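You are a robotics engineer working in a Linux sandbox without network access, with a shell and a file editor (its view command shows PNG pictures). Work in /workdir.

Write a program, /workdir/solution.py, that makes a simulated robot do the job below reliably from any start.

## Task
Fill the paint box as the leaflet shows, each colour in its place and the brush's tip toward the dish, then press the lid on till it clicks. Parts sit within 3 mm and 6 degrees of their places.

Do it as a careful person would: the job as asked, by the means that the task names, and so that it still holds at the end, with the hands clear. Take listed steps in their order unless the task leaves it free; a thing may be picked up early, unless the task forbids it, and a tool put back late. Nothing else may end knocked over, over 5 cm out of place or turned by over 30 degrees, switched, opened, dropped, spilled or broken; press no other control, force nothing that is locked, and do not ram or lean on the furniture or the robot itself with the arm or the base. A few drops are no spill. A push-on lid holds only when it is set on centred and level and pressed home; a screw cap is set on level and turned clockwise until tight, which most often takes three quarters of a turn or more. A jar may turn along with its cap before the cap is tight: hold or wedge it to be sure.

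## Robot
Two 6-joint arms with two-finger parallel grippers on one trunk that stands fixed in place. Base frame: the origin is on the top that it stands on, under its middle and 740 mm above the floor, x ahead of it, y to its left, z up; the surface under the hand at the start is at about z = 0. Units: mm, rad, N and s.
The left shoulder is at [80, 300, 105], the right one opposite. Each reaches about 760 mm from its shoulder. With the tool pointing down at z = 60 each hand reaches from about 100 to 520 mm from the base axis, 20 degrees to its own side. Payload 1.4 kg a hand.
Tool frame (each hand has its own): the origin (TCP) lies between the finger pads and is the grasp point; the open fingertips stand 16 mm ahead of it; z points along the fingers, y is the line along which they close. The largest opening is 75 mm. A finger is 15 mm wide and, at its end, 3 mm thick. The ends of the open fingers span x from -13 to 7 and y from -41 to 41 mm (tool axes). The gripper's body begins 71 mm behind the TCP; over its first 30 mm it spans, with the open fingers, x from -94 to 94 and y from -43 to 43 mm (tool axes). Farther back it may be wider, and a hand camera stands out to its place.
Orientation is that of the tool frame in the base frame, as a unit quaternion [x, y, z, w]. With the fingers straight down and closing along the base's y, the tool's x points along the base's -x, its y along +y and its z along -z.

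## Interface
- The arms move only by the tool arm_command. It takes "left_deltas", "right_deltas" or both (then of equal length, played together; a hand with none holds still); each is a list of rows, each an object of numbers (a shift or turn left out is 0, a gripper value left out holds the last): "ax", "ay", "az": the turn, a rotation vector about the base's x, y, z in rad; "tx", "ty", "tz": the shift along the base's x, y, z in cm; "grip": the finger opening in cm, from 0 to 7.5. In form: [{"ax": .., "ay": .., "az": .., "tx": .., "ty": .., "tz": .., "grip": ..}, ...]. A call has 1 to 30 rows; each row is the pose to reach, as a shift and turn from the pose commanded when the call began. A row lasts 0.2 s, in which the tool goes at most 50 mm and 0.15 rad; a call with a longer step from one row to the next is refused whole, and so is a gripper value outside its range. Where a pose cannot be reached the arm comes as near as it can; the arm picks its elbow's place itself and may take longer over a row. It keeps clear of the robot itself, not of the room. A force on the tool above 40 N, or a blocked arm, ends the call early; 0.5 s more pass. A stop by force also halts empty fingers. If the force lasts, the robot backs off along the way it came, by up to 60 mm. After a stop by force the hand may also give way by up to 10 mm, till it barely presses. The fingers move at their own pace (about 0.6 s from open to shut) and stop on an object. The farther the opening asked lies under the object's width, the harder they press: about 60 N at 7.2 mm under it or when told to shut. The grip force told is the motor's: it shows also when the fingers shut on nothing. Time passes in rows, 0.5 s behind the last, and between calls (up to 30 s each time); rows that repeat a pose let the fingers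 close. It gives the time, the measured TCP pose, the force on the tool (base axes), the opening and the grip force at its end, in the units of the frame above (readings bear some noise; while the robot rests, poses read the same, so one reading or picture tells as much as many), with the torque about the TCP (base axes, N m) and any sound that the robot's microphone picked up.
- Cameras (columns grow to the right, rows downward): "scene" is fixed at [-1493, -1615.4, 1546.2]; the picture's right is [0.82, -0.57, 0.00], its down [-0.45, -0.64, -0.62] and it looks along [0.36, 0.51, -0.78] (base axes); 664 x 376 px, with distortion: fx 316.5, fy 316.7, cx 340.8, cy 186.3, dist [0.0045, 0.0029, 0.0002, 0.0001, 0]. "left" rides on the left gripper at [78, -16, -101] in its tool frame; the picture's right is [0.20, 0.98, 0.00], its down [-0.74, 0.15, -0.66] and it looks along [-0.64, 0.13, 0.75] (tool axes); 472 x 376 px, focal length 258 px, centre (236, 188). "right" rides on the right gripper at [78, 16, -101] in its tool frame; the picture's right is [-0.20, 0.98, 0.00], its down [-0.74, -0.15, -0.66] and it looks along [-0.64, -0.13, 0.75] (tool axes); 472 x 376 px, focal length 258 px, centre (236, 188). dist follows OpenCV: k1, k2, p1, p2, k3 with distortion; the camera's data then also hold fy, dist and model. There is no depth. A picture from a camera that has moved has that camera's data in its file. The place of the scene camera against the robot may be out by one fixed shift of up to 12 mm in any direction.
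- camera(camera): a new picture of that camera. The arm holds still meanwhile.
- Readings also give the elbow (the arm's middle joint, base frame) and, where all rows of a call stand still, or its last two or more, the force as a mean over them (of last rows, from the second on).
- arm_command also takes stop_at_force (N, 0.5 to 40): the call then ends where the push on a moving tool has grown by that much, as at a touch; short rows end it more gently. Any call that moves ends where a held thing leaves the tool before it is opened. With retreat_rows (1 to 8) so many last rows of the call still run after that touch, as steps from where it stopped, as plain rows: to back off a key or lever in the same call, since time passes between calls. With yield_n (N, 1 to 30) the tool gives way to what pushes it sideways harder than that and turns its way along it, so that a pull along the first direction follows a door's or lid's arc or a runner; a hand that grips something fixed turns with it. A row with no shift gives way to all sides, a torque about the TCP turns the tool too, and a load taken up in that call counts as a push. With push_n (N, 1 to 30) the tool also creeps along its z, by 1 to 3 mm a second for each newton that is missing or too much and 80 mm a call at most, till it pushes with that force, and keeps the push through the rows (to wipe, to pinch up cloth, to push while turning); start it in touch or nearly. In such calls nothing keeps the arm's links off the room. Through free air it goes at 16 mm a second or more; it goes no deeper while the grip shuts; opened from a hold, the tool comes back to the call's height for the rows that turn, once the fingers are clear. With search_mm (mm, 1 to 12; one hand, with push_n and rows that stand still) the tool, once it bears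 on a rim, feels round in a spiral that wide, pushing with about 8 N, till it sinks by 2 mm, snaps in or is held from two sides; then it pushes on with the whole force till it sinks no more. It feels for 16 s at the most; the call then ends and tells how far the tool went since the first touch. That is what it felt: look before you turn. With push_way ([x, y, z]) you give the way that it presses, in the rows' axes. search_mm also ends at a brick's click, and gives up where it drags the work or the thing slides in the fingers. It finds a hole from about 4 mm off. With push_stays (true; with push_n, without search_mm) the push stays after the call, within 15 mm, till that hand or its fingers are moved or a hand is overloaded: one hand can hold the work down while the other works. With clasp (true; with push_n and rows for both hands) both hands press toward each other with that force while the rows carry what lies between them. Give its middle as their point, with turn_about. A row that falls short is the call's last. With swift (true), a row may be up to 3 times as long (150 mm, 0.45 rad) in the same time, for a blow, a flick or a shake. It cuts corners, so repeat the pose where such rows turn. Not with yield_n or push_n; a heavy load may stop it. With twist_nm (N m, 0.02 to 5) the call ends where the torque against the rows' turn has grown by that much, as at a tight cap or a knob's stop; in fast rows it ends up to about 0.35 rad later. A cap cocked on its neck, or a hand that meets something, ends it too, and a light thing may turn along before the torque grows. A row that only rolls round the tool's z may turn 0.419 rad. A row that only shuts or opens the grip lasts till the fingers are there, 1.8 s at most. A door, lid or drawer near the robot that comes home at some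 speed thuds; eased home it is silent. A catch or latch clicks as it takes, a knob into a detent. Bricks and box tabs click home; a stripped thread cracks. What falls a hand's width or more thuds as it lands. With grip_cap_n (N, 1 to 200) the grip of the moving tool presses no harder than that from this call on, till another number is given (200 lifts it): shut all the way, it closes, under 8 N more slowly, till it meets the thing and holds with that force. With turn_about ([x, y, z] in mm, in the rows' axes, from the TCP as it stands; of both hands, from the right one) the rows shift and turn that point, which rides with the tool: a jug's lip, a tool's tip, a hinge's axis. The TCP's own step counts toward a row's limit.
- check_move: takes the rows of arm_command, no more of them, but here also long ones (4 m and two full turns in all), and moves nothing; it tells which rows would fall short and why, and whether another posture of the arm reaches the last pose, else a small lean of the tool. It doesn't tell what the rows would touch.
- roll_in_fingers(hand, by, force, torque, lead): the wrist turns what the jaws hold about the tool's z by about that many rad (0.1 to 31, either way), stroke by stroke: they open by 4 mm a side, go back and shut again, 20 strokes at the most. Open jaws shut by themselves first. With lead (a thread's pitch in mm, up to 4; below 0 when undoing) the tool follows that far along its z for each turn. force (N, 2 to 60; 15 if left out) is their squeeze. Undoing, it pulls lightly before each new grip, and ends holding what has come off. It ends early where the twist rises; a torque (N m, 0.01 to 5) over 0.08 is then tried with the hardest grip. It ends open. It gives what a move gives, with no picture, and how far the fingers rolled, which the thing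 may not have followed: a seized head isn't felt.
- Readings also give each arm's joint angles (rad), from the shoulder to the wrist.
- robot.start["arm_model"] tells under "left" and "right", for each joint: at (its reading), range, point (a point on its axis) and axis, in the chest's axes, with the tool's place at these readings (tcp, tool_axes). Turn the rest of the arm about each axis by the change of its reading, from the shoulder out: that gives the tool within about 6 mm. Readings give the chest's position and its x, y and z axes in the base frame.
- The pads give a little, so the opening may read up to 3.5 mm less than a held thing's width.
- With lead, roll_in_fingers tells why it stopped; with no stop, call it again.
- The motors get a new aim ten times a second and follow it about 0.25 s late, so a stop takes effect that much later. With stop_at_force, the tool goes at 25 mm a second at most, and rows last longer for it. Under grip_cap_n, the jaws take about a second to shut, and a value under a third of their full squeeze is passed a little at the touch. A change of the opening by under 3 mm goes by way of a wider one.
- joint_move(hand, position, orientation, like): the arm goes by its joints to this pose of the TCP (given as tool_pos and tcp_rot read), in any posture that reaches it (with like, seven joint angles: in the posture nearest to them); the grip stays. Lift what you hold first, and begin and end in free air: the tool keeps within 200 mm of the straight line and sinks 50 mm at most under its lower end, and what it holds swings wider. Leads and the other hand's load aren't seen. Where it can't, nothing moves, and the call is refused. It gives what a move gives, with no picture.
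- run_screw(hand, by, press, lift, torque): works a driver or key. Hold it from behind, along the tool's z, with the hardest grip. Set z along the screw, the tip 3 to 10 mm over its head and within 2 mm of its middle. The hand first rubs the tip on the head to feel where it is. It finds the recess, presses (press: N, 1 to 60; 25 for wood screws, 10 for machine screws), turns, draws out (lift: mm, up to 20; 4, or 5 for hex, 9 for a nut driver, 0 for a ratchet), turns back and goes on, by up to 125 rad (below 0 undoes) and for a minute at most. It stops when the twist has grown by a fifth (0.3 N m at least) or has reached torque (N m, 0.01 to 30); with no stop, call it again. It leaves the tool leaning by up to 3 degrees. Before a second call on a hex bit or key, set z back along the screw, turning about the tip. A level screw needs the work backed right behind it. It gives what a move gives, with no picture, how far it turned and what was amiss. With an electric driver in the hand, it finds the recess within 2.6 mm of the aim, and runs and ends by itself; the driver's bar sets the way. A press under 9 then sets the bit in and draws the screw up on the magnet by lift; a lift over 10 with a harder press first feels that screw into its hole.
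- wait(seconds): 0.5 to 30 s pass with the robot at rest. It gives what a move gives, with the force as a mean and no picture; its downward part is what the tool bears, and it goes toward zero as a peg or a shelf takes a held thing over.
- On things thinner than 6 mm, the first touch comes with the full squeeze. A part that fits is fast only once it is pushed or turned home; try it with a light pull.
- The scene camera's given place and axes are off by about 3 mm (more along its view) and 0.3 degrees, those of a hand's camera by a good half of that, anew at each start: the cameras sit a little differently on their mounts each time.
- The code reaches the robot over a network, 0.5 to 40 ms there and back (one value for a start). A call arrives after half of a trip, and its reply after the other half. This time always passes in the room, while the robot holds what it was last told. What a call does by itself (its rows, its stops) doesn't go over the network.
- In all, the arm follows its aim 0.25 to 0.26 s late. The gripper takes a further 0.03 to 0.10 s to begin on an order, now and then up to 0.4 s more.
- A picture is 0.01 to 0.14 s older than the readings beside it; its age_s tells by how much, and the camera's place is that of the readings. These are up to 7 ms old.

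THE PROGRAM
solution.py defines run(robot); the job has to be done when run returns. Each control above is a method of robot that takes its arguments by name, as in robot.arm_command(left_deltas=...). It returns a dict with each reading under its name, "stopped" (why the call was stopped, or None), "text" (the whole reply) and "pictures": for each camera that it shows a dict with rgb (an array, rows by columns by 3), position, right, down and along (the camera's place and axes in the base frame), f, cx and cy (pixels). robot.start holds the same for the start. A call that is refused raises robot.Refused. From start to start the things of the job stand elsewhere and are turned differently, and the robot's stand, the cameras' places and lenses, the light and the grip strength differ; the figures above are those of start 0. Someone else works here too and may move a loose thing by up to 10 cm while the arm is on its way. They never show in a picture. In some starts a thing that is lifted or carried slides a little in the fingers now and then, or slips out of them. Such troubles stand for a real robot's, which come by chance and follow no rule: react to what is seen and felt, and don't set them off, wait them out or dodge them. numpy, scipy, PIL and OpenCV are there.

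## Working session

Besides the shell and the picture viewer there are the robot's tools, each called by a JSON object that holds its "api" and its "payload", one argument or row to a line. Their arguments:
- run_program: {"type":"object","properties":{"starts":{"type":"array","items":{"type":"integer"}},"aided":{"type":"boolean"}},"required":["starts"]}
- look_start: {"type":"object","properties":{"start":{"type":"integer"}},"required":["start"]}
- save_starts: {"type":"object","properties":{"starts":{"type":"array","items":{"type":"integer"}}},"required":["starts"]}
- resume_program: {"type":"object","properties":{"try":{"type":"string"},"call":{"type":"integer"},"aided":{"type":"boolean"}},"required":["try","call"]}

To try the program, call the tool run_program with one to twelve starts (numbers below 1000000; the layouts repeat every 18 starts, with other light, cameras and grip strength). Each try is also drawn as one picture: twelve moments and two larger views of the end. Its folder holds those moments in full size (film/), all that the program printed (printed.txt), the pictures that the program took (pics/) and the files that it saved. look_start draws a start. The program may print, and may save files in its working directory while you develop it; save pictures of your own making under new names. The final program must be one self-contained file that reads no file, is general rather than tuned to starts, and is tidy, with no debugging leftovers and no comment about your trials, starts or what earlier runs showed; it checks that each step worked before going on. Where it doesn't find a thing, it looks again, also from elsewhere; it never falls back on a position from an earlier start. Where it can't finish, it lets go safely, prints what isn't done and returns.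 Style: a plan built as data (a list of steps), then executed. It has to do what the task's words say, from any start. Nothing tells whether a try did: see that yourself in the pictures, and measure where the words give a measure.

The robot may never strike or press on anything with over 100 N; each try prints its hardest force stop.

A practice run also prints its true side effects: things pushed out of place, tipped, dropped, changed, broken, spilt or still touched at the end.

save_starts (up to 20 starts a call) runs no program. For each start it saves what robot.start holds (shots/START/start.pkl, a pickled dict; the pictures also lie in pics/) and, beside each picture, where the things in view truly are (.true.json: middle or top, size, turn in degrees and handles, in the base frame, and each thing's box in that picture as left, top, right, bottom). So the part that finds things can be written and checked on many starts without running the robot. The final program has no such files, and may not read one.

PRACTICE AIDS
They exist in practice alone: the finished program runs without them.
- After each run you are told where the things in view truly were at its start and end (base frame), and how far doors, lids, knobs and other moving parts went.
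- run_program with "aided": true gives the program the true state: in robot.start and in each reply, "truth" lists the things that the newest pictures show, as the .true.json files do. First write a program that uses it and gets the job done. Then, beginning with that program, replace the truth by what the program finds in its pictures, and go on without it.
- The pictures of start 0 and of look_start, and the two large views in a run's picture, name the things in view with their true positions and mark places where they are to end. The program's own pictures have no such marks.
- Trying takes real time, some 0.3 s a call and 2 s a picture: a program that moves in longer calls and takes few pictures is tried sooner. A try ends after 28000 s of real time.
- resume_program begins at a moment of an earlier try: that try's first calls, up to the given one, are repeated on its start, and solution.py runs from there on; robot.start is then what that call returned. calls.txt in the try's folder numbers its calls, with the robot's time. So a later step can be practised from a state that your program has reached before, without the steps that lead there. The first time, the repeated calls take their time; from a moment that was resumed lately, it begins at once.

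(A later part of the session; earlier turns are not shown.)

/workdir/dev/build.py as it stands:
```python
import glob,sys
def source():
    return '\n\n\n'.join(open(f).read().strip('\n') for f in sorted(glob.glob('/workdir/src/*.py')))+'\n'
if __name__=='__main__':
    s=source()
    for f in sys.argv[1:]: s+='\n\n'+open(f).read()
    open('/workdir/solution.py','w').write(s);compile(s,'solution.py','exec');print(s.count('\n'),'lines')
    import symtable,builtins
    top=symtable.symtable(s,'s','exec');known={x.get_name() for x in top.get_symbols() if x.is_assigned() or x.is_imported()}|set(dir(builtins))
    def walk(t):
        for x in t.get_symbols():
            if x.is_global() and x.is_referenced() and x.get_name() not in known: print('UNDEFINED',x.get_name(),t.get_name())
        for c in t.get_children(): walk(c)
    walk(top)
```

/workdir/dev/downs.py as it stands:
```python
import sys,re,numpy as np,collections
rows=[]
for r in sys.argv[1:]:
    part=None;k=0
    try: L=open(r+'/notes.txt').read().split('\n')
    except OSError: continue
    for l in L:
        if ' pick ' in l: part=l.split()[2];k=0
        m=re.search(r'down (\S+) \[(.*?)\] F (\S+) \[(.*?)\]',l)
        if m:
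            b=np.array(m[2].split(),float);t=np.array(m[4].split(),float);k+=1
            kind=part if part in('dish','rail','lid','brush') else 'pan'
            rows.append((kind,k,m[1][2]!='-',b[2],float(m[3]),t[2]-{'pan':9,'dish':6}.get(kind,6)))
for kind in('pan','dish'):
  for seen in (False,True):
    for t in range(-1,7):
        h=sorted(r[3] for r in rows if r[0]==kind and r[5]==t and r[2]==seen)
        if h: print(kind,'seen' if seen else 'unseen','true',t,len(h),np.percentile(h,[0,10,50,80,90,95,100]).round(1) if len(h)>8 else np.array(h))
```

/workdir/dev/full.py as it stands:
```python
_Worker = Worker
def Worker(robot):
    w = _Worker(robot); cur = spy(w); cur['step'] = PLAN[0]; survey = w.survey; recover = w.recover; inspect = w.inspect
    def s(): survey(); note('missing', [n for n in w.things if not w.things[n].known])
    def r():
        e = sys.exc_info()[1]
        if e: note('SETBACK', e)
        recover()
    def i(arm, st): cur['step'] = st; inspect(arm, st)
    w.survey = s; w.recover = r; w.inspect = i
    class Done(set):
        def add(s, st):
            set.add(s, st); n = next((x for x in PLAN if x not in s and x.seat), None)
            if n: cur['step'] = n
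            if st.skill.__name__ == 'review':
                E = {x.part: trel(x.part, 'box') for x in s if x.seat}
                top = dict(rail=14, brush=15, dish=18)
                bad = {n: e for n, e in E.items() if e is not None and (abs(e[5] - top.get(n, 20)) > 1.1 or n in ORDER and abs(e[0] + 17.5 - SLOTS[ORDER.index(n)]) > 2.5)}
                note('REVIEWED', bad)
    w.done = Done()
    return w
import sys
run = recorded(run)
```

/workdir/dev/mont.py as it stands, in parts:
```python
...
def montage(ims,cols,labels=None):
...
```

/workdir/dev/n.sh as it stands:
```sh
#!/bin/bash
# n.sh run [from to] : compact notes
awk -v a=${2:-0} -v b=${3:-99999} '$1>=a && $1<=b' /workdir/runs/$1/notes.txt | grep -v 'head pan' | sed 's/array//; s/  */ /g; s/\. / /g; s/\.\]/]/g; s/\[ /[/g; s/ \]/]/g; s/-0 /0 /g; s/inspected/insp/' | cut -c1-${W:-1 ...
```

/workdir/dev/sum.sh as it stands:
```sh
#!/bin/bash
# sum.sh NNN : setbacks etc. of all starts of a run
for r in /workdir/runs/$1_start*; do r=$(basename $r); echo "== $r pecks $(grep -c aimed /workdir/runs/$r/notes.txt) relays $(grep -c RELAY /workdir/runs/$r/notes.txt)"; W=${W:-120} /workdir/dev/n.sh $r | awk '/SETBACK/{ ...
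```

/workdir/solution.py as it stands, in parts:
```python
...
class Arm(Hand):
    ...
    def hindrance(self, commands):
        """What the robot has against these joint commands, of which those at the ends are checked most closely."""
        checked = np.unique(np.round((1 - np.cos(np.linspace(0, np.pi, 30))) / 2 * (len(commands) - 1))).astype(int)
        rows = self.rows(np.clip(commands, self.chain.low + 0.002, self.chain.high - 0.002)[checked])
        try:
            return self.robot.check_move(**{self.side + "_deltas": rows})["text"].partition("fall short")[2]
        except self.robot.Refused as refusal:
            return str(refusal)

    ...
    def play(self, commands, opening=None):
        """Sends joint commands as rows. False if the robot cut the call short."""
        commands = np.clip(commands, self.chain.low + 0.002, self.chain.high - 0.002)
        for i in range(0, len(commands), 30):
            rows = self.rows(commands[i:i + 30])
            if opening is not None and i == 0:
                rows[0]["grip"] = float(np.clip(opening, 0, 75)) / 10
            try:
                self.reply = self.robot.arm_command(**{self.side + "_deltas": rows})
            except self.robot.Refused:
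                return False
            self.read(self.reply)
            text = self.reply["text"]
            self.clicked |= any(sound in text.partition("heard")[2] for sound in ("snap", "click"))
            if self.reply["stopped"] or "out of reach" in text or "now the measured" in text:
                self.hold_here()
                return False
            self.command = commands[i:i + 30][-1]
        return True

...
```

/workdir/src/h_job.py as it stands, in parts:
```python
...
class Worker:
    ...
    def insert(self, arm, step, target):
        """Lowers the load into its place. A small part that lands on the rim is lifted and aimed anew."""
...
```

{"api": "run_program", "payload": {
  "starts": [63,81,58,59,61,62,64,67],
  "aided": true
}}

```text
start 63: the program ran to its end; ended at 872 s after 716 calls; force stops 0; side effects: none; picture: runs/029_start63/film.png
truly, at the start (base frame, mm): paint box middle [204.0, 119.0, 5.0], turned -35.0 degrees; pan rail middle [386.0, 180.0, 4.0], turned -86.0 degrees; blue paint pan middle [479.0, 468.0, 6.0], turned 8.0 degrees; brown paint pan middle [481.0, -152.0, 6.0], turned 32.0 degrees; paint brush middle [416.0, 373.0, 13.0], turned -104.0 degrees; paint box lid middle [467.0, 148.0, 10.0], turned -93.0 degrees; grey paint pan middle [326.0, 340.0, 10.0], turned -83.0 degrees; brush rest middle [422.0, 394.0, 6.0], turned -104.0 degrees; paint pan tray middle [299.0, 390.0, 6.0], turned -90.0 degrees; paint pan tray middle [341.0, -118.0, 6.0], turned -86.0 degrees; paint box leaflet middle [634.0, 176.0, 133.0], turned -91.0 degrees
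truly, at the end (base frame, mm): paint box lid middle [194.0, 118.0, 15.0], turned 146.0 degrees; paint pan tray middle [299.0, 390.0, 6.0], turned -90.0 degrees; paint pan tray middle [341.0, -118.0, 6.0], turned -86.0 degrees
The paint box is filled and its lid has clicked shut.
calls 716 pics 160 cpu 55

start 81: the program ran to its end; ended at 1020 s after 836 calls; force stops 0; side effects: none; picture: runs/029_start81/film.png
truly, at the start (base frame, mm): paint box middle [204.0, 119.0, 5.0], turned -35.0 degrees; pan rail middle [386.0, 180.0, 4.0], turned -86.0 degrees; blue paint pan middle [479.0, 468.0, 6.0], turned 8.0 degrees; brown paint pan middle [481.0, -152.0, 6.0], turned 32.0 degrees; paint brush middle [416.0, 373.0, 13.0], turned -104.0 degrees; paint box lid middle [467.0, 148.0, 10.0], turned -93.0 degrees; grey paint pan middle [326.0, 340.0, 10.0], turned -83.0 degrees; brush rest middle [422.0, 394.0, 6.0], turned -104.0 degrees; paint pan tray middle [299.0, 390.0, 6.0], turned -90.0 degrees; paint pan tray middle [341.0, -118.0, 6.0], turned -86.0 degrees; paint box leaflet middle [634.0, 176.0, 133.0], turned -91.0 degrees
truly, at the end (base frame, mm): paint box lid middle [196.0, 124.0, 15.0], turned 145.0 degrees; paint pan tray middle [299.0, 390.0, 6.0], turned -90.0 degrees; paint pan tray middle [341.0, -118.0, 6.0], turned -86.0 degrees
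The paint box is filled and its lid has clicked shut.
calls 836 pics 176 cpu 62

start 58: the program ran to its end; ended at 1013 s after 844 calls; force stops 0; side effects: none; picture: runs/029_start58/film.png
truly, at the start (base frame, mm): paint box middle [254.0, 74.0, 5.0], turned -90.0 degrees; pan rail middle [313.0, 132.0, 4.0], turned -90.0 degrees; yellow paint pan middle [413.0, 466.0, 6.0], turned 125.0 degrees; pink paint pan middle [465.0, 88.0, 6.0], turned 15.0 degrees; teal paint pan middle [385.0, 196.0, 6.0], turned 33.0 degrees; black paint pan middle [362.0, 343.0, 6.0], turned -80.0 degrees; mixing dish middle [153.0, 70.0, 6.0], turned -28.0 degrees; paint brush middle [440.0, 263.0, 13.0], turned -102.0 degrees; paint box lid middle [396.0, 44.0, 10.0], turned 85.0 degrees; brush rest middle [444.0, 284.0, 6.0], turned -102.0 degrees; paint pan tray middle [249.0, 340.0, 6.0], turned -90.0 degrees; paint pan tray middle [262.0, -166.0, 6.0], turned -81.0 degrees; paint box leaflet middle [593.0, 92.0, 133.0], turned -89.0 degrees
truly, at the end (base frame, mm): paint box lid middle [252.0, 77.0, 15.0], turned 91.0 degrees; paint pan tray middle [249.0, 340.0, 6.0], turned -90.0 degrees; paint pan tray middle [262.0, -166.0, 6.0], turned -81.0 degrees; brush rest middle [444.0, 284.0, 6.0], turned -102.0 degrees
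The paint box is filled and its lid has clicked shut.
calls 844 pics 175 cpu 73

start 59: the program ran to its end; ended at 958 s after 804 calls; force stops 0; side effects: none; picture: runs/029_start59/film.png
truly, at the start (base frame, mm): paint box middle [294.0, 145.0, 5.0], turned -90.0 degrees; pan rail middle [381.0, 187.0, 4.0], turned -91.0 degrees; yellow paint pan middle [385.0, 511.0, 6.0], turned 148.0 degrees; purple paint pan middle [502.0, -104.0, 6.0], turned -95.0 degrees; black paint pan middle [427.0, 297.0, 6.0], turned 170.0 degrees; paint brush middle [432.0, 400.0, 13.0], turned -75.0 degrees; paint box lid middle [466.0, 135.0, 10.0], turned -83.0 degrees; grey paint pan middle [326.0, 340.0, 10.0], turned -83.0 degrees; brush rest middle [426.0, 421.0, 6.0], turned -75.0 degrees; paint pan tray middle [299.0, 390.0, 6.0], turned -90.0 degrees; paint pan tray middle [299.0, -100.0, 6.0], turned -90.0 degrees; paint box leaflet middle [650.0, 256.0, 133.0], turned -91.0 degrees
truly, at the end (base frame, mm): paint box middle [291.0, 148.0, 5.0], turned -90.0 degrees; paint box lid middle [291.0, 148.0, 15.0], turned -90.0 degrees; paint pan tray middle [299.0, 390.0, 6.0], turned -90.0 degrees; grey paint pan middle [326.0, 340.0, 10.0], turned -83.0 degrees; brush rest middle [425.0, 421.0, 6.0], turned -74.0 degrees; paint pan tray middle [299.0, -100.0, 6.0], turned -90.0 degrees
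The paint box is filled and its lid has clicked shut.
calls 804 pics 171 cpu 68

start 61: the program ran to its end; ended at 1122 s after 925 calls; force stops 0; side effects: none; picture: runs/029_start61/film.png
truly, at the start (base frame, mm): paint box middle [192.0, 187.0, 5.0], turned -177.0 degrees; pan rail middle [396.0, 153.0, 4.0], turned -94.0 degrees; yellow paint pan middle [345.0, 235.0, 6.0], turned 179.0 degrees; blue paint pan middle [325.0, 418.0, 6.0], turned -2.0 degrees; teal paint pan middle [589.0, 383.0, 6.0], turned -135.0 degrees; green paint pan middle [462.0, -100.0, 6.0], turned -53.0 degrees; mixing dish middle [425.0, -195.0, 6.0], turned -177.0 degrees; paint brush middle [422.0, 407.0, 13.0], turned -89.0 degrees; paint box lid middle [461.0, 119.0, 10.0], turned -91.0 degrees; brush rest middle [421.0, 429.0, 6.0], turned -89.0 degrees; paint pan tray middle [244.0, 413.0, 6.0], turned -82.0 degrees; paint pan tray middle [299.0, -100.0, 6.0], turned -90.0 degrees; paint box leaflet middle [622.0, 111.0, 133.0], turned -85.0 degrees
truly, at the end (base frame, mm): paint box middle [188.0, 158.0, 5.0], turned -169.0 degrees; paint box lid middle [188.0, 158.0, 15.0], turned 11.0 degrees; paint pan tray middle [244.0, 413.0, 6.0], turned -82.0 degrees; paint pan tray middle [299.0, -100.0, 6.0], turned -90.0 degrees
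The paint box is filled and its lid has clicked shut.
calls 925 pics 188 cpu 81

start 62: the program ran to its end; ended at 1004 s after 828 calls; force stops 0; side effects: none; picture: runs/029_start62/film.png
truly, at the start (base frame, mm): paint box middle [320.0, 125.0, 5.0], turned -88.0 degrees; pan rail middle [218.0, 102.0, 4.0], turned 87.0 degrees; black paint pan middle [462.0, 321.0, 6.0], turned -175.0 degrees; paint brush middle [404.0, 380.0, 13.0], turned -88.0 degrees; paint box lid middle [462.0, 148.0, 10.0], turned 91.0 degrees; brush rest middle [403.0, 402.0, 6.0], turned -88.0 degrees; paint pan tray middle [259.0, 398.0, 6.0], turned -100.0 degrees; paint pan tray middle [259.0, -133.0, 6.0], turned -82.0 degrees; paint box leaflet middle [645.0, 136.0, 133.0], turned -92.0 degrees
truly, at the end (base frame, mm): paint box middle [319.0, 126.0, 5.0], turned -88.0 degrees; paint box lid middle [319.0, 126.0, 15.0], turned 92.0 degrees; paint pan tray middle [259.0, 398.0, 6.0], turned -100.0 degrees; brush rest middle [403.0, 402.0, 6.0], turned -88.0 degrees; paint pan tray middle [259.0, -133.0, 6.0], turned -82.0 degrees
The paint box is filled and its lid has clicked shut.
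calls 828 pics 169 cpu 58

start 64: the program ran to its end; ended at 989 s after 821 calls; force stops 0; side effects: none; picture: runs/029_start64/film.png
truly, at the start (base frame, mm): paint box middle [199.0, 104.0, 5.0], turned -89.0 degrees; pan rail middle [273.0, 97.0, 4.0], turned -90.0 degrees; paint box lid middle [384.0, 96.0, 10.0], turned -96.0 degrees; paint pan tray middle [199.0, 340.0, 6.0], turned -90.0 degrees; paint box leaflet middle [543.0, 95.0, 133.0], turned -90.0 degrees; paint pan tray middle [199.0, -150.0, 6.0], turned -90.0 degrees
truly, at the end (base frame, mm): paint box lid middle [198.0, 109.0, 15.0], turned -90.0 degrees; paint pan tray middle [199.0, 340.0, 6.0], turned -90.0 degrees; brush rest middle [308.0, 326.0, 6.0], turned -95.0 degrees; paint pan tray middle [199.0, -150.0, 6.0], turned -90.0 degrees
The paint box is filled and its lid has clicked shut.
calls 821 pics 169 cpu 63

start 67: the program ran to its end; ended at 1032 s after 875 calls; force stops 0; side effects: none; picture: runs/029_start67/film.png
truly, at the start (base frame, mm): paint box middle [254.0, 160.0, 5.0], turned -75.0 degrees; pan rail middle [379.0, 160.0, 4.0], turned -90.0 degrees; red paint pan middle [381.0, 429.0, 6.0], turned 39.0 degrees; blue paint pan middle [376.0, 389.0, 6.0], turned -179.0 degrees; black paint pan middle [479.0, 365.0, 6.0], turned -56.0 degrees; mixing dish middle [556.0, -85.0, 6.0], turned 85.0 degrees; paint brush middle [427.0, 382.0, 13.0], turned -98.0 degrees; paint box lid middle [459.0, 145.0, 10.0], turned -90.0 degrees; grey paint pan middle [326.0, 340.0, 10.0], turned -83.0 degrees; brush rest middle [430.0, 404.0, 6.0], turned -98.0 degrees; paint pan tray middle [299.0, 390.0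, 6.0], turned -90.0 degrees; paint box leaflet middle [607.0, 188.0, 133.0], turned -89.0 degrees; paint pan tray middle [338.0, -104.0, 6.0], turned -107.0 degrees
truly, at the end (base frame, mm): paint box lid middle [249.0, 165.0, 15.0], turned 106.0 degrees; paint pan tray middle [299.0, 390.0, 6.0], turned -90.0 degrees; paint pan tray middle [338.0, -104.0, 6.0], turned -107.0 degrees
The paint box is filled and its lid has clicked shut.
calls 875 pics 185 cpu 64
```

```bash
cd /workdir; dev/sum.sh 029 | grep -v -E "heard: snap|^[0-9][0-9] REVIEWED|missing"; python3 dev/downs.py runs/029*; python3 dev/build.py
```

```text
== 029_start58 pecks 16 relays 2
760 REVIEWED {}
== 029_start59 pecks 15 relays 2
76 ! rail gone
739 REVIEWED {}
== 029_start61 pecks 18 relays 3
109 search yellow True [342 230 0] [345.0, 235.0, 6.0]
441 ! teal gone
449 search teal True [588 379 -0] [589.0, 383.0, 6.0]
852 REVIEWED {}
== 029_start62 pecks 14 relays 1
74 ! rail gone
758 REVIEWED {}
== 029_start63 pecks 14 relays 0
657 REVIEWED {}
== 029_start64 pecks 14 relays 2
756 REVIEWED {}
== 029_start67 pecks 17 relays 2
804 REVIEWED {}
== 029_start81 pecks 16 relays 1
157 insp BRY (inf, ([-1.8, -0.1, 2.8, -0.3, 12.3, -3.4])) [-104.2 7.6 9 -3 21 25]
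157 ! yellow notflat
758 REVIEWED {}
pan unseen true 0 71 [-0.8 -0.5  0.2  0.7  0.8  1.1  1.7]
pan unseen true 1 7 [-0.1  0.2  0.2  0.2  0.6  0.7  0.8]
pan unseen true 2 3 [-0.   0.3  0.7]
pan unseen true 4 8 [0.5 2.1 2.1 2.4 2.4 2.4 2.5 4.7]
dish unseen true 0 7 [0.2 0.7 0.9 1.5 2.4 2.5 2.7]
dish unseen true 1 3 [-0.6  1.6  1.6]
dish unseen true 2 1 [0.4]
1936 lines
```

{"api": "run_program", "payload": {
  "starts": [1008,1009,1010,1011,1012,1013]
}}

```text
start 1008: the program ran to its end; ended at 364 s after 298 calls; force stops 0; side effects: none; picture: runs/030_start1008/film.png
truly, at the start (base frame, mm): paint box middle [194.0, 157.0, 5.0], turned 171.0 degrees; pan rail middle [373.0, 118.0, 4.0], turned -79.0 degrees; brown paint pan middle [404.0, -136.0, 6.0], turned -139.0 degrees; black paint pan middle [565.0, 306.0, 6.0], turned -53.0 degrees; mixing dish middle [433.0, -52.0, 6.0], turned -105.0 degrees; paint brush middle [423.0, 347.0, 13.0], turned -84.0 degrees; paint box lid middle [455.0, 120.0, 10.0], turned -87.0 degrees; grey paint pan middle [326.0, 340.0, 10.0], turned -83.0 degrees; brush rest middle [421.0, 369.0, 6.0], turned -84.0 degrees; paint pan tray middle [299.0, 390.0, 6.0], turned -90.0 degrees; paint pan tray middle [200.0, -96.0, 6.0], turned -90.0 degrees; paint box leaflet middle [607.0, 33.0, 133.0], turned -91.0 degrees
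truly, at the end (base frame, mm): paint box middle [194.0, 157.0, 5.0], turned 171.0 degrees; pan rail middle [210.0, 147.0, 10.0], turned -9.0 degrees; yellow paint pan middle [122.0, 303.0, 6.0], turned -97.0 degrees; red paint pan middle [229.0, 260.0, 6.0], turned 36.0 degrees; mixing dish middle [433.0, -52.0, 6.0], turned -105.0 degrees; paint box lid middle [455.0, 120.0, 10.0], turned -87.0 degrees; paint pan tray middle [299.0, 390.0, 6.0], turned -90.0 degrees; paint pan tray middle [200.0, -96.0, 6.0], turned -90.0 degrees
Stopped, as no arm reaches the yellow. Not done: put in yellow, put in orange, put in red, put in pink, put in purple, put in blue, put in teal, put in green, put in brown, put in black, put in brush, put in dish, review box, put in lid, press home lid.

start 1009: the program ran to its end; ended at 808 s after 695 calls; force stops 0; side effects: none; picture: runs/030_start1009/film.png
truly, at the start (base frame, mm): paint box middle [262.0, 144.0, 5.0], turned -83.0 degrees; pan rail middle [372.0, 140.0, 4.0], turned -89.0 degrees; red paint pan middle [324.0, 376.0, 10.0], turned 173.0 degrees; blue paint pan middle [411.0, 316.0, 6.0], turned 104.0 degrees; teal paint pan middle [383.0, 273.0, 6.0], turned -64.0 degrees; brown paint pan middle [432.0, 133.0, 6.0], turned -34.0 degrees; black paint pan middle [463.0, 510.0, 6.0], turned 86.0 degrees; paint brush middle [472.0, 362.0, 13.0], turned -89.0 degrees; paint box lid middle [497.0, 99.0, 10.0], turned -87.0 degrees; brush rest middle [472.0, 384.0, 6.0], turned -89.0 degrees; paint pan tray middle [277.0, 378.0, 6.0], turned -90.0 degrees; paint pan tray middle [299.0, -100.0, 6.0], turned -90.0 degrees; paint box leaflet middle [643.0, 145.0, 133.0], turned -90.0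 degrees
truly, at the end (base frame, mm): paint box lid middle [259.0, 153.0, 15.0], turned -82.0 degrees; paint pan tray middle [277.0, 378.0, 6.0], turned -90.0 degrees; paint pan tray middle [299.0, -100.0, 6.0], turned -90.0 degrees
The paint box is filled and its lid has clicked shut.

start 1010: the program ran to its end; ended at 1157 s after 1003 calls; force stops 0; side effects: none; picture: runs/030_start1010/film.png
truly, at the start (base frame, mm): paint box middle [234.0, 186.0, 5.0], turned 6.0 degrees; pan rail middle [500.0, 357.0, 4.0], turned -89.0 degrees; mixing dish middle [380.0, 107.0, 6.0], turned -72.0 degrees; paint brush middle [421.0, 332.0, 13.0], turned -90.0 degrees; paint box lid middle [468.0, 88.0, 10.0], turned 80.0 degrees; brush rest middle [421.0, 354.0, 6.0], turned -90.0 degrees; grey paint pan middle [326.0, 340.0, 10.0], turned -83.0 degrees; paint pan tray middle [299.0, 390.0, 6.0], turned -90.0 degrees; paint pan tray middle [299.0, -100.0, 6.0], turned -90.0 degrees; paint box leaflet middle [634.0, 92.0, 133.0], turned -91.0 degrees
truly, at the end (base frame, mm): paint box lid middle [226.0, 183.0, 15.0], turned -172.0 degrees; paint pan tray middle [299.0, 390.0, 6.0], turned -90.0 degrees; grey paint pan middle [326.0, 340.0, 10.0], turned -83.0 degrees; brush rest middle [420.0, 355.0, 6.0], turned -89.0 degrees; paint pan tray middle [299.0, -100.0, 6.0], turned -90.0 degrees
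The paint box is filled and its lid has clicked shut.

start 1011: the program ran to its end; ended at 1045 s after 861 calls; force stops 0; side effects: none; picture: runs/030_start1011/film.png
truly, at the start (base frame, mm): paint box middle [241.0, 189.0, 5.0], turned 85.0 degrees; pan rail middle [334.0, 154.0, 4.0], turned -91.0 degrees; yellow paint pan middle [456.0, 289.0, 6.0], turned -26.0 degrees; red paint pan middle [394.0, 481.0, 6.0], turned -48.0 degrees; teal paint pan middle [106.0, 471.0, 6.0], turned -115.0 degrees; mixing dish middle [377.0, -73.0, 6.0], turned 123.0 degrees; paint brush middle [393.0, 352.0, 13.0], turned -94.0 degrees; paint box lid middle [415.0, 107.0, 10.0], turned -87.0 degrees; brush rest middle [394.0, 374.0, 6.0], turned -94.0 degrees; paint box leaflet middle [593.0, 195.0, 133.0], turned -90.0 degrees; paint pan tray middle [249.0, 440.0, 6.0], turned -90.0 degrees; paint pan tray middle [249.0, -50.0, 6.0], turned -90.0 degrees
truly, at the end (base frame, mm): paint box middle [234.0, 192.0, 5.0], turned 86.0 degrees; paint box lid middle [234.0, 192.0, 15.0], turned -94.0 degrees; grey paint pan middle [276.0, 390.0, 10.0], turned -83.0 degrees; paint pan tray middle [249.0, 440.0, 6.0], turned -90.0 degrees; brush rest middle [394.0, 374.0, 6.0], turned -94.0 degrees; paint pan tray middle [251.0, -45.0, 6.0], turned -91.0 degrees; paint box leaflet middle [593.0, 195.0, 133.0], turned -90.0 degrees
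The paint box is filled and its lid has clicked shut.

start 1012: the program ran to its end; ended at 1001 s after 841 calls; force stops 0; side effects: none; picture: runs/030_start1012/film.png
truly, at the start (base frame, mm): paint box middle [254.0, 74.0, 5.0], turned -90.0 degrees; pan rail middle [313.0, 132.0, 4.0], turned -90.0 degrees; yellow paint pan middle [413.0, 466.0, 6.0], turned 125.0 degrees; pink paint pan middle [465.0, 88.0, 6.0], turned 15.0 degrees; teal paint pan middle [385.0, 196.0, 6.0], turned 33.0 degrees; black paint pan middle [362.0, 343.0, 6.0], turned -80.0 degrees; paint brush middle [440.0, 263.0, 13.0], turned -102.0 degrees; paint box lid middle [396.0, 44.0, 10.0], turned 85.0 degrees; brush rest middle [444.0, 284.0, 6.0], turned -102.0 degrees; paint pan tray middle [249.0, 340.0, 6.0], turned -90.0 degrees; paint pan tray middle [262.0, -166.0, 6.0], turned -81.0 degrees; paint box leaflet middle [593.0, 92.0, 133.0], turned -89.0 degrees
truly, at the end (base frame, mm): paint box lid middle [252.0, 78.0, 15.0], turned 91.0 degrees; paint pan tray middle [249.0, 340.0, 6.0], turned -90.0 degrees; paint pan tray middle [262.0, -166.0, 6.0], turned -81.0 degrees
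The paint box is filled and its lid has clicked shut.

start 1013: the program ran to its end; ended at 984 s after 836 calls; force stops 0; side effects: none; picture: runs/030_start1013/film.png
truly, at the start (base frame, mm): paint box middle [294.0, 145.0, 5.0], turned -90.0 degrees; pan rail middle [381.0, 187.0, 4.0], turned -91.0 degrees; yellow paint pan middle [385.0, 511.0, 6.0], turned 148.0 degrees; purple paint pan middle [502.0, -104.0, 6.0], turned -95.0 degrees; black paint pan middle [427.0, 297.0, 6.0], turned 170.0 degrees; mixing dish middle [214.0, 123.0, 6.0], turned 155.0 degrees; paint brush middle [432.0, 400.0, 13.0], turned -75.0 degrees; paint box lid middle [466.0, 135.0, 10.0], turned -83.0 degrees; grey paint pan middle [326.0, 340.0, 10.0], turned -83.0 degrees; brush rest middle [426.0, 421.0, 6.0], turned -75.0 degrees; paint pan tray middle [299.0, 390.0, 6.0], turned -90.0 degrees; paint pan tray middle [299.0, -100.0, 6.0], turned -90.0 degrees; paint box leaflet middle [650.0, 256.0, 133.0], turned -91.0 degrees
truly, at the end (base frame, mm): paint box middle [293.0, 146.0, 5.0], turned -90.0 degrees; paint box lid middle [293.0, 146.0, 15.0], turned -90.0 degrees; paint pan tray middle [299.0, 390.0, 6.0], turned -90.0 degrees; grey paint pan middle [326.0, 340.0, 10.0], turned -83.0 degrees; brush rest middle [426.0, 421.0, 6.0], turned -75.0 degrees; paint pan tray middle [299.0, -100.0, 6.0], turned -90.0 degrees
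The paint box is filled and its lid has clicked shut.
```

View /workdir/runs/030_start1008/film.png

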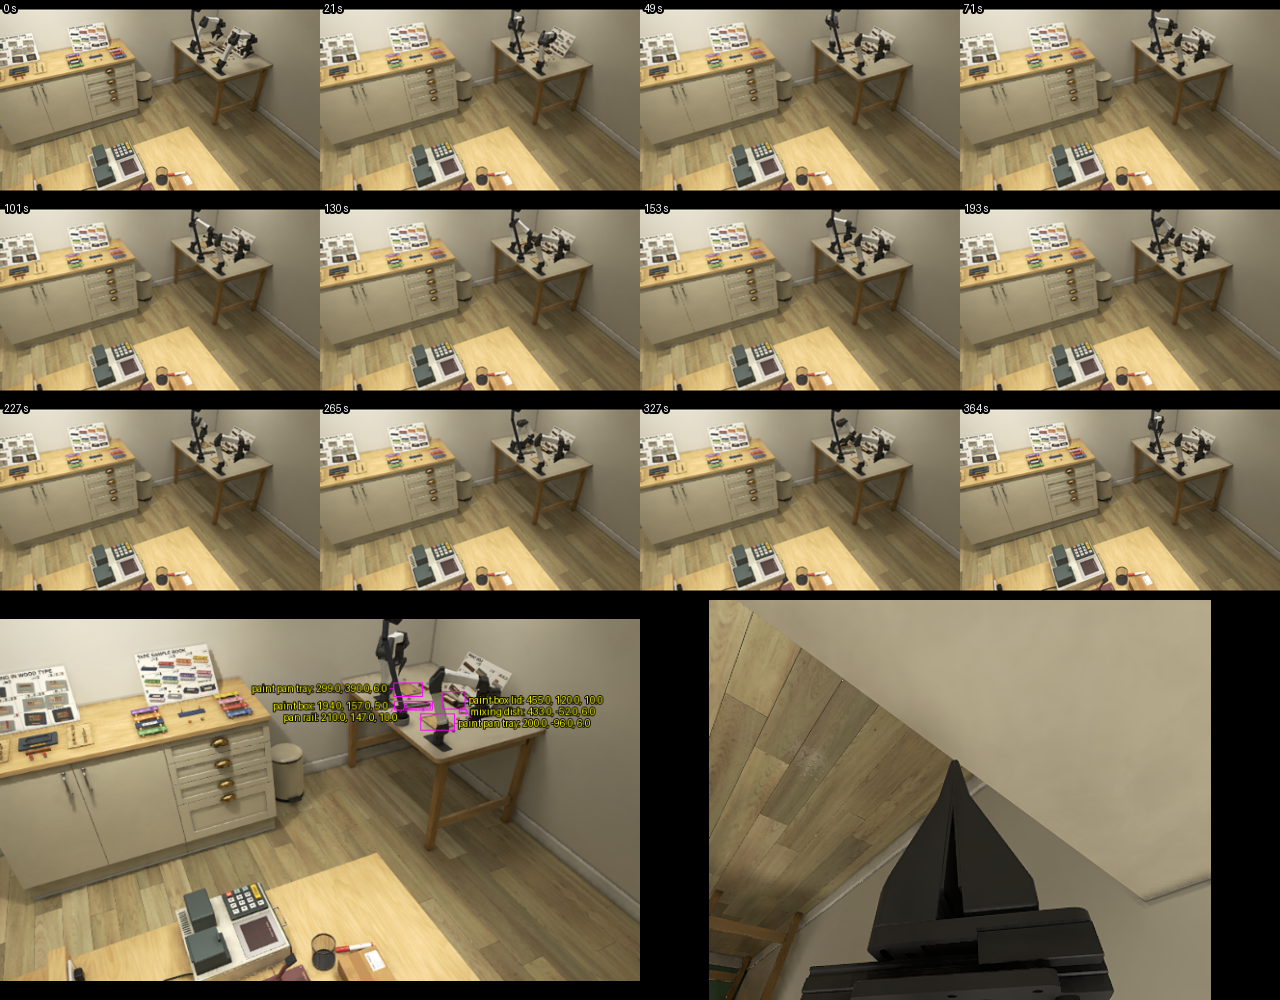

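```bash
cd /workdir && cp solution.py dev/final_030.py; ls runs/030_start1008/pics | grep png | tail -n +29 | tr '\n' ' '; sed -n 118,200p runs/030_start1008/calls.txt | tr '\n' ';' | sed 's/arm_command/A/g; s/check_move/C/g; s/camera/P/g'; W=130 dev/n.sh 028_start54 120 200;  W=130 dev/n.sh 025_start36 160 230; W=130 dev/n.sh 028_start56 440 490
```

```text
114_left.png 118_left.png 120_left.png 125_left.png 129_left.png 134_left.png 141_right.png 147_left.png 154_right.png 161_left.png 165_left.png 172_left.png 174_left.png 184_left.png 197_left.png 206_left.png 208_left.png 228_left.png 230_left.png 118 156.8 s C;119 162.0 s A;120 162.0 s P;121 162.1 s C;122 162.2 s C;123 166.9 s A;124 167.0 s C;125 168.9 s A;126 169.0 s P;127 169.1 s C;128 169.2 s C;129 170.7 s A;130 170.8 s C;131 174.5 s A;132 174.6 s P;133 174.7 s C;134 174.8 s C;135 178.1 s A;136 178.2 s C;137 180.6 s A;138 180.6 s P;139 180.7 s C;140 180.8 s C;141 187.0 s A;142 187.0 s P;143 187.3 s C;144 189.0 s C;145 189.1 s C;146 189.2 s C;147 193.1 s A;148 193.2 s P;149 195.5 s A;150 195.6 s P;151 197.0 s A;152 198.4 s A;153 199.7 s A;154 201.0 s A;155 202.4 s A;156 203.7 s A;157 205.1 s A;158 206.4 s A;159 206.5 s P;160 207.9 s A;161 209.3 s A;162 210.4 s A;163 213.6 s A;164 214.7 s A;165 214.9 s C;166 216.7 s C;167 216.9 s C;168 216.9 s C;169 217.0 s C;170 222.3 s A;171 222.4 s P;172 223.6 s A;173 224.8 s A;174 224.9 s C;175 226.6 s C;176 226.8 s C;177 226.9 s C;178 229.6 s A;179 229.6 s P;180 231.9 s A;181 231.9 s P;182 233.3 s A;183 234.7 s A;184 236.0 s A;185 237.3 s A;186 238.7 s A;187 240.0 s A;188 241.4 s A;189 242.7 s A;190 244.1 s A;191 245.2 s A;192 248.4 s A;193 249.5 s A;194 249.7 s C;195 251.6 s C;196 251.7 s C;197 251.8 s C;198 253.5 s A;199 253.6 s P;200 255.6 s A;121 insp BRR (-0.4, ([0.5, 0.2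, -0.6, 0.2, -0.1, 0])) [-17.5 8.4 6 1 0 14]
121 searching yellow
145 search yellow True [131 304 0] [135.0, 308.0, 6.0]
148 pick yellow right RELAY cost 12.9 grasp 6.2 16 38.56 [131 304 0]
179 aside [157 33 0]
184 pick yellow left direct cost 0.0 grasp 0.0 19 35.0 [157 33 0]
161 searching yellow
165 search yellow True [130 306 0] [135.0, 308.0, 6.0]
168 pick yellow right RELAY cost 13.9 grasp 6.2 16 38.56 [130 306 0]
200 aside [158 33 0]
205 pick yellow left direct cost 0.0 grasp 0.0 19 35.0 [158 33 0]
450 search blue True [121 325 0] [129.0, 323.0, 6.0]
453 pick blue left RELAY cost 10.3 grasp 5.2 16 38.56 [121 325 0]
478 aside [210 533 0]
483 pick blue left direct cost 0.0 grasp 0.0 19 35.0 [210 533 0]
```

```bash
cd /workdir && printf 'PLAN[:] = PLAN[:3]\n' > dev/short.py; python3 dev/build.py dev/rec.py dev/full.py dev/short.py; cat > /tmp/q.py <<'E'
import sys;sys.path.insert(0,'/workdir/dev')
from show import *
import glob
f=sorted(glob.glob('/workdir/runs/030_start1008/pics/*.png'));f=f[-12:];print([x[-14:] for x in f])
cv2.imwrite('/tmp/a.png',montage([cv2.imread(x)[::-1,::-1].copy() for x in f],4,[x[-14:] for x in f]))
E
python3 /tmp/q.py
```

```text
2039 lines
['s/147_left.png', '/154_right.png', 's/161_left.png', 's/165_left.png', 's/172_left.png', 's/174_left.png', 's/184_left.png', 's/197_left.png', 's/206_left.png', 's/208_left.png', 's/228_left.png', 's/230_left.png']
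```

{"api": "run_program", "payload": {
  "starts": [1008,72,90,108],
  "aided": true
}}

```text
start 1008: the program ran to its end; ended at 309 s after 235 calls; force stops 0; side effects: none; picture: runs/031_start1008/film.png
truly, at the start (base frame, mm): paint box middle [194.0, 157.0, 5.0], turned 171.0 degrees; pan rail middle [373.0, 118.0, 4.0], turned -79.0 degrees; brown paint pan middle [404.0, -136.0, 6.0], turned -139.0 degrees; black paint pan middle [565.0, 306.0, 6.0], turned -53.0 degrees; mixing dish middle [433.0, -52.0, 6.0], turned -105.0 degrees; paint brush middle [423.0, 347.0, 13.0], turned -84.0 degrees; paint box lid middle [455.0, 120.0, 10.0], turned -87.0 degrees; grey paint pan middle [326.0, 340.0, 10.0], turned -83.0 degrees; brush rest middle [421.0, 369.0, 6.0], turned -84.0 degrees; paint pan tray middle [299.0, 390.0, 6.0], turned -90.0 degrees; paint pan tray middle [200.0, -96.0, 6.0], turned -90.0 degrees; paint box leaflet middle [607.0, 33.0, 133.0], turned -91.0 degrees
truly, at the end (base frame, mm): paint box middle [193.0, 158.0, 5.0], turned 171.0 degrees; pan rail middle [209.0, 148.0, 10.0], turned -9.0 degrees; yellow paint pan middle [293.0, 136.0, 15.0], turned -9.0 degrees; purple paint pan middle [221.0, 83.0, 6.0], turned -44.0 degrees; mixing dish middle [433.0, -52.0, 6.0], turned -105.0 degrees; paint box lid middle [455.0, 120.0, 10.0], turned -87.0 degrees; paint pan tray middle [299.0, 390.0, 6.0], turned -90.0 degrees; paint pan tray middle [200.0, -96.0, 6.0], turned -90.0 degrees
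The paint box is filled and its lid has clicked shut.
calls 235 pics 51 cpu 30

start 72: the program ran to its end; ended at 306 s after 243 calls; force stops 0; side effects: none; picture: runs/031_start72/film.png
truly, at the start (base frame, mm): paint box middle [194.0, 157.0, 5.0], turned 171.0 degrees; pan rail middle [373.0, 118.0, 4.0], turned -79.0 degrees; brown paint pan middle [404.0, -136.0, 6.0], turned -139.0 degrees; black paint pan middle [565.0, 306.0, 6.0], turned -53.0 degrees; mixing dish middle [433.0, -52.0, 6.0], turned -105.0 degrees; paint brush middle [423.0, 347.0, 13.0], turned -84.0 degrees; paint box lid middle [455.0, 120.0, 10.0], turned -87.0 degrees; grey paint pan middle [326.0, 340.0, 10.0], turned -83.0 degrees; brush rest middle [421.0, 369.0, 6.0], turned -84.0 degrees; paint pan tray middle [299.0, 390.0, 6.0], turned -90.0 degrees; paint pan tray middle [200.0, -96.0, 6.0], turned -90.0 degrees; paint box leaflet middle [607.0, 33.0, 133.0], turned -91.0 degrees
truly, at the end (base frame, mm): paint box middle [193.0, 157.0, 5.0], turned 171.0 degrees; pan rail middle [208.0, 148.0, 10.0], turned -9.0 degrees; yellow paint pan middle [293.0, 135.0, 15.0], turned -9.0 degrees; purple paint pan middle [221.0, 83.0, 6.0], turned -44.0 degrees; mixing dish middle [433.0, -52.0, 6.0], turned -105.0 degrees; paint box lid middle [455.0, 120.0, 10.0], turned -87.0 degrees; paint pan tray middle [299.0, 390.0, 6.0], turned -90.0 degrees; brush rest middle [421.0, 369.0, 6.0], turned -84.0 degrees; paint pan tray middle [200.0, -96.0, 6.0], turned -90.0 degrees
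The paint box is filled and its lid has clicked shut.
calls 243 pics 53 cpu 30

start 90: the program ran to its end; ended at 579 s after 447 calls; force stops 0; side effects: none; picture: runs/031_start90/film.png
truly, at the start (base frame, mm): paint box middle [194.0, 157.0, 5.0], turned 171.0 degrees; pan rail middle [373.0, 118.0, 4.0], turned -79.0 degrees; brown paint pan middle [404.0, -136.0, 6.0], turned -139.0 degrees; black paint pan middle [565.0, 306.0, 6.0], turned -53.0 degrees; paint brush middle [423.0, 347.0, 13.0], turned -84.0 degrees; paint box lid middle [455.0, 120.0, 10.0], turned -87.0 degrees; grey paint pan middle [326.0, 340.0, 10.0], turned -83.0 degrees; brush rest middle [421.0, 369.0, 6.0], turned -84.0 degrees; paint pan tray middle [299.0, 390.0, 6.0], turned -90.0 degrees; paint pan tray middle [200.0, -96.0, 6.0], turned -90.0 degrees; paint box leaflet middle [607.0, 33.0, 133.0], turned -91.0 degrees
truly, at the end (base frame, mm): paint box middle [193.0, 158.0, 5.0], turned 171.0 degrees; pan rail middle [209.0, 148.0, 10.0], turned -9.0 degrees; yellow paint pan middle [293.0, 134.0, 15.0], turned -9.0 degrees; purple paint pan middle [221.0, 83.0, 6.0], turned -44.0 degrees; mixing dish middle [433.0, -52.0, 6.0], turned -105.0 degrees; paint box lid middle [455.0, 120.0, 10.0], turned -87.0 degrees; paint pan tray middle [296.0, 389.0, 6.0], turned -91.0 degrees; paint pan tray middle [200.0, -96.0, 6.0], turned -90.0 degrees
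The paint box is filled and its lid has clicked shut.
calls 446 pics 74 cpu 49

start 108: the program ran to its end; ended at 289 s after 221 calls; force stops 0; side effects: none; picture: runs/031_start108/film.png
truly, at the start (base frame, mm): paint box middle [194.0, 157.0, 5.0], turned 171.0 degrees; pan rail middle [373.0, 118.0, 4.0], turned -79.0 degrees; brown paint pan middle [404.0, -136.0, 6.0], turned -139.0 degrees; black paint pan middle [565.0, 306.0, 6.0], turned -53.0 degrees; mixing dish middle [433.0, -52.0, 6.0], turned -105.0 degrees; paint brush middle [423.0, 347.0, 13.0], turned -84.0 degrees; paint box lid middle [455.0, 120.0, 10.0], turned -87.0 degrees; grey paint pan middle [326.0, 340.0, 10.0], turned -83.0 degrees; brush rest middle [421.0, 369.0, 6.0], turned -84.0 degrees; paint pan tray middle [299.0, 390.0, 6.0], turned -90.0 degrees; paint pan tray middle [200.0, -96.0, 6.0], turned -90.0 degrees; paint box leaflet middle [607.0, 33.0, 133.0], turned -91.0 degrees
truly, at the end (base frame, mm): paint box middle [193.0, 157.0, 5.0], turned 171.0 degrees; pan rail middle [209.0, 148.0, 10.0], turned -9.0 degrees; yellow paint pan middle [293.0, 135.0, 15.0], turned -8.0 degrees; purple paint pan middle [221.0, 83.0, 6.0], turned -44.0 degrees; mixing dish middle [433.0, -52.0, 6.0], turned -105.0 degrees; paint brush middle [423.0, 347.0, 13.0], turned -84.0 degrees; paint box lid middle [455.0, 120.0, 10.0], turned -87.0 degrees; paint pan tray middle [299.0, 390.0, 6.0], turned -90.0 degrees; brush rest middle [421.0, 369.0, 6.0], turned -84.0 degrees; paint pan tray middle [200.0, -96.0, 6.0], turned -90.0 degrees
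The paint box is filled and its lid has clicked shut.
calls 221 pics 48 cpu 30
```

View /tmp/a.png

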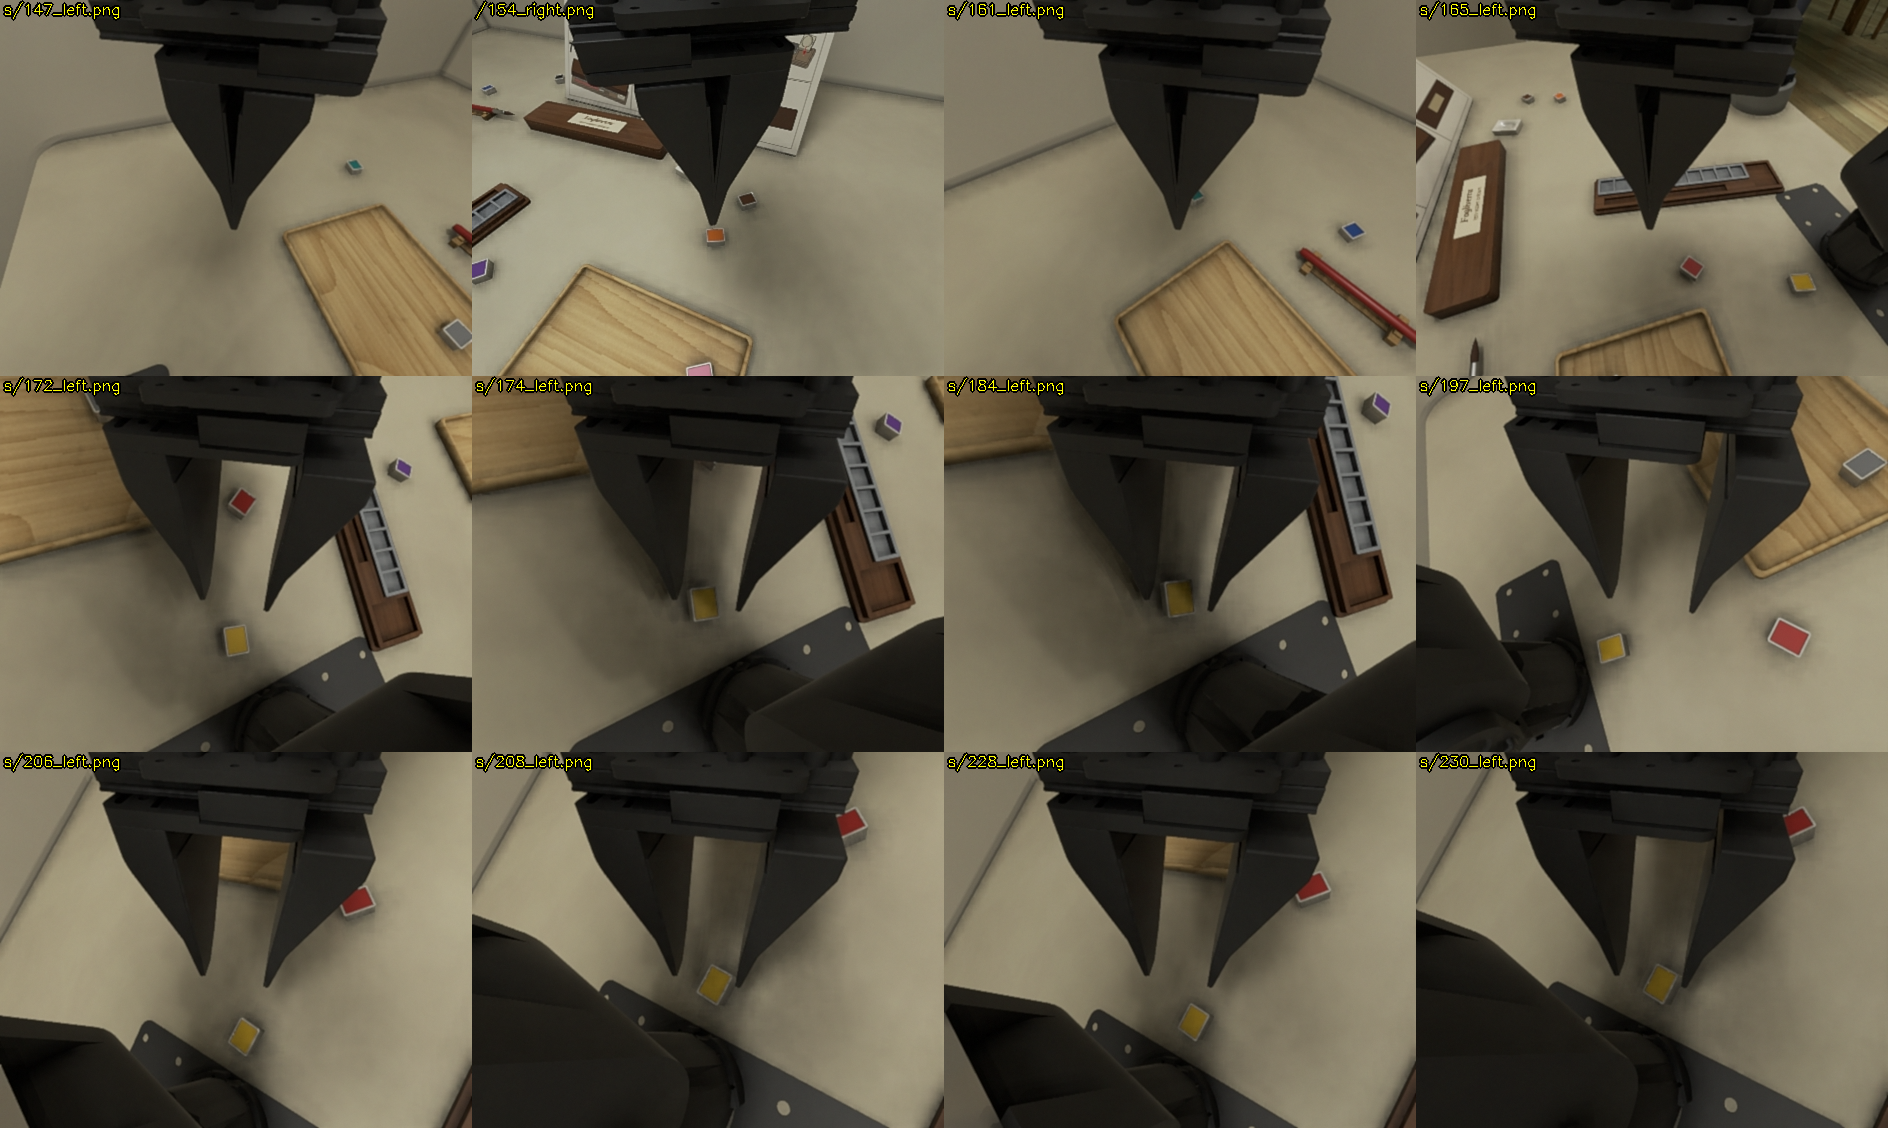

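```bash
cd /workdir && for s in 1008 72 90 108; do echo $s; W=120 dev/n.sh 031_start$s 110 500 | grep -E "yellow|SETB|REPLY" | grep -v searching; done
```

```text
1008
135 search yellow True [131 304 0] [135.0, 308.0, 6.0]
138 pick yellow right RELAY cost 13.0 grasp 6.2 16 38.56 [131 304 0]
145 REPLY None ['right hand out of reach, approached as far as the arm can: row 2 (row 2: the arm would meet the other a
146 SETBACK the right arm was stopped on its way
151 pick yellow left RELAY cost 13.9 grasp 5.2 19 40.72 [130 306 0]
182 pick yellow left direct cost 0.0 grasp 0.0 19 35.0 [327 230 0]
72
145 search yellow True [128 306 0] [135.0, 308.0, 6.0]
148 pick yellow left RELAY cost 14.4 grasp 7.5 16 30.61 [128 306 0]
161 SETBACK the left hand came down on something
167 pick yellow left RELAY cost 14.0 grasp 5.2 19 40.72 [129 306 0]
197 pick yellow left direct cost 0.0 grasp 0.0 19 35.0 [327 235 0]
90
137 search yellow True [129 306 0] [135.0, 308.0, 6.0]
140 pick yellow left RELAY cost 13.3 grasp 7.5 16 30.61 [129 306 0]
155 SETBACK the yellow is not between the fingers
161 pick yellow left RELAY cost 13.5 grasp 5.2 19 40.72 [130 306 0]
175 SETBACK the left hand came down on something
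181 pick yellow left RELAY cost 18.2 grasp 7.5 19 32.77 [126 302 1]
190 SETBACK the left hand came down on something
196 pick yellow left RELAY cost 21.3 grasp 6.2 19 29.72 [125 301 2]
206 SETBACK the left hand came down on something
212 pick yellow left RELAY cost 21.7 grasp 7.5 16 30.61 [126 301 2]
222 SETBACK the left hand came down on something
228 pick yellow left RELAY cost 25.2 grasp 5.2 19 40.72 [125 302 1]
241 SETBACK the left hand came down on something
247 pick yellow left RELAY cost 26.6 grasp 5.9 16 27.3 [125 302 1]
264 SETBACK the yellow is not between the fingers
270 pick yellow left RELAY cost 28.5 grasp 7.5 19 32.77 [125 301 2]
279 SETBACK the left hand came down on something
285 pick yellow right RELAY cost 28.3 grasp 4.5 16 33.26 [119 296 2]
326 pick yellow left direct cost 2.5 grasp 0.0 19 35.0 [136 80 0]
342 REPLY stopped in row 15 (left hand): the held thing left the tool; the commanded pose is now the measured one ['stop
342 SETBACK the left arm was stopped on its way
348 search yellow True [137 63 0] [140.0, 67.0, 6.0]
353 pick yellow right direct cost 3.7 grasp 0.7 19 35.0 [137 63 0]
382 REPLY None ['right hand out of reach, approached as far as the arm can: row 2 (row 2: joint 4 at its end (1 is at th
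382 SETBACK the right arm was stopped on its way
390 pick yellow left direct cost 4.2 grasp 0.7 19 35.0 [137 64 0]
108
120 search yellow True [130 304 0] [135.0, 308.0, 6.0]
123 pick yellow right RELAY cost 14.3 grasp 6.2 16 38.56 [130 304 0]
130 REPLY None ['right hand out of reach, approached as far as the arm can: row 2 (row 2: the arm would meet the other a
131 SETBACK the right arm was stopped on its way
136 pick yellow left RELAY cost 13.9 grasp 5.2 19 40.72 [130 306 0]
167 pick yellow left direct cost 0.0 grasp 0.0 19 35.0 [329 237 0]
```

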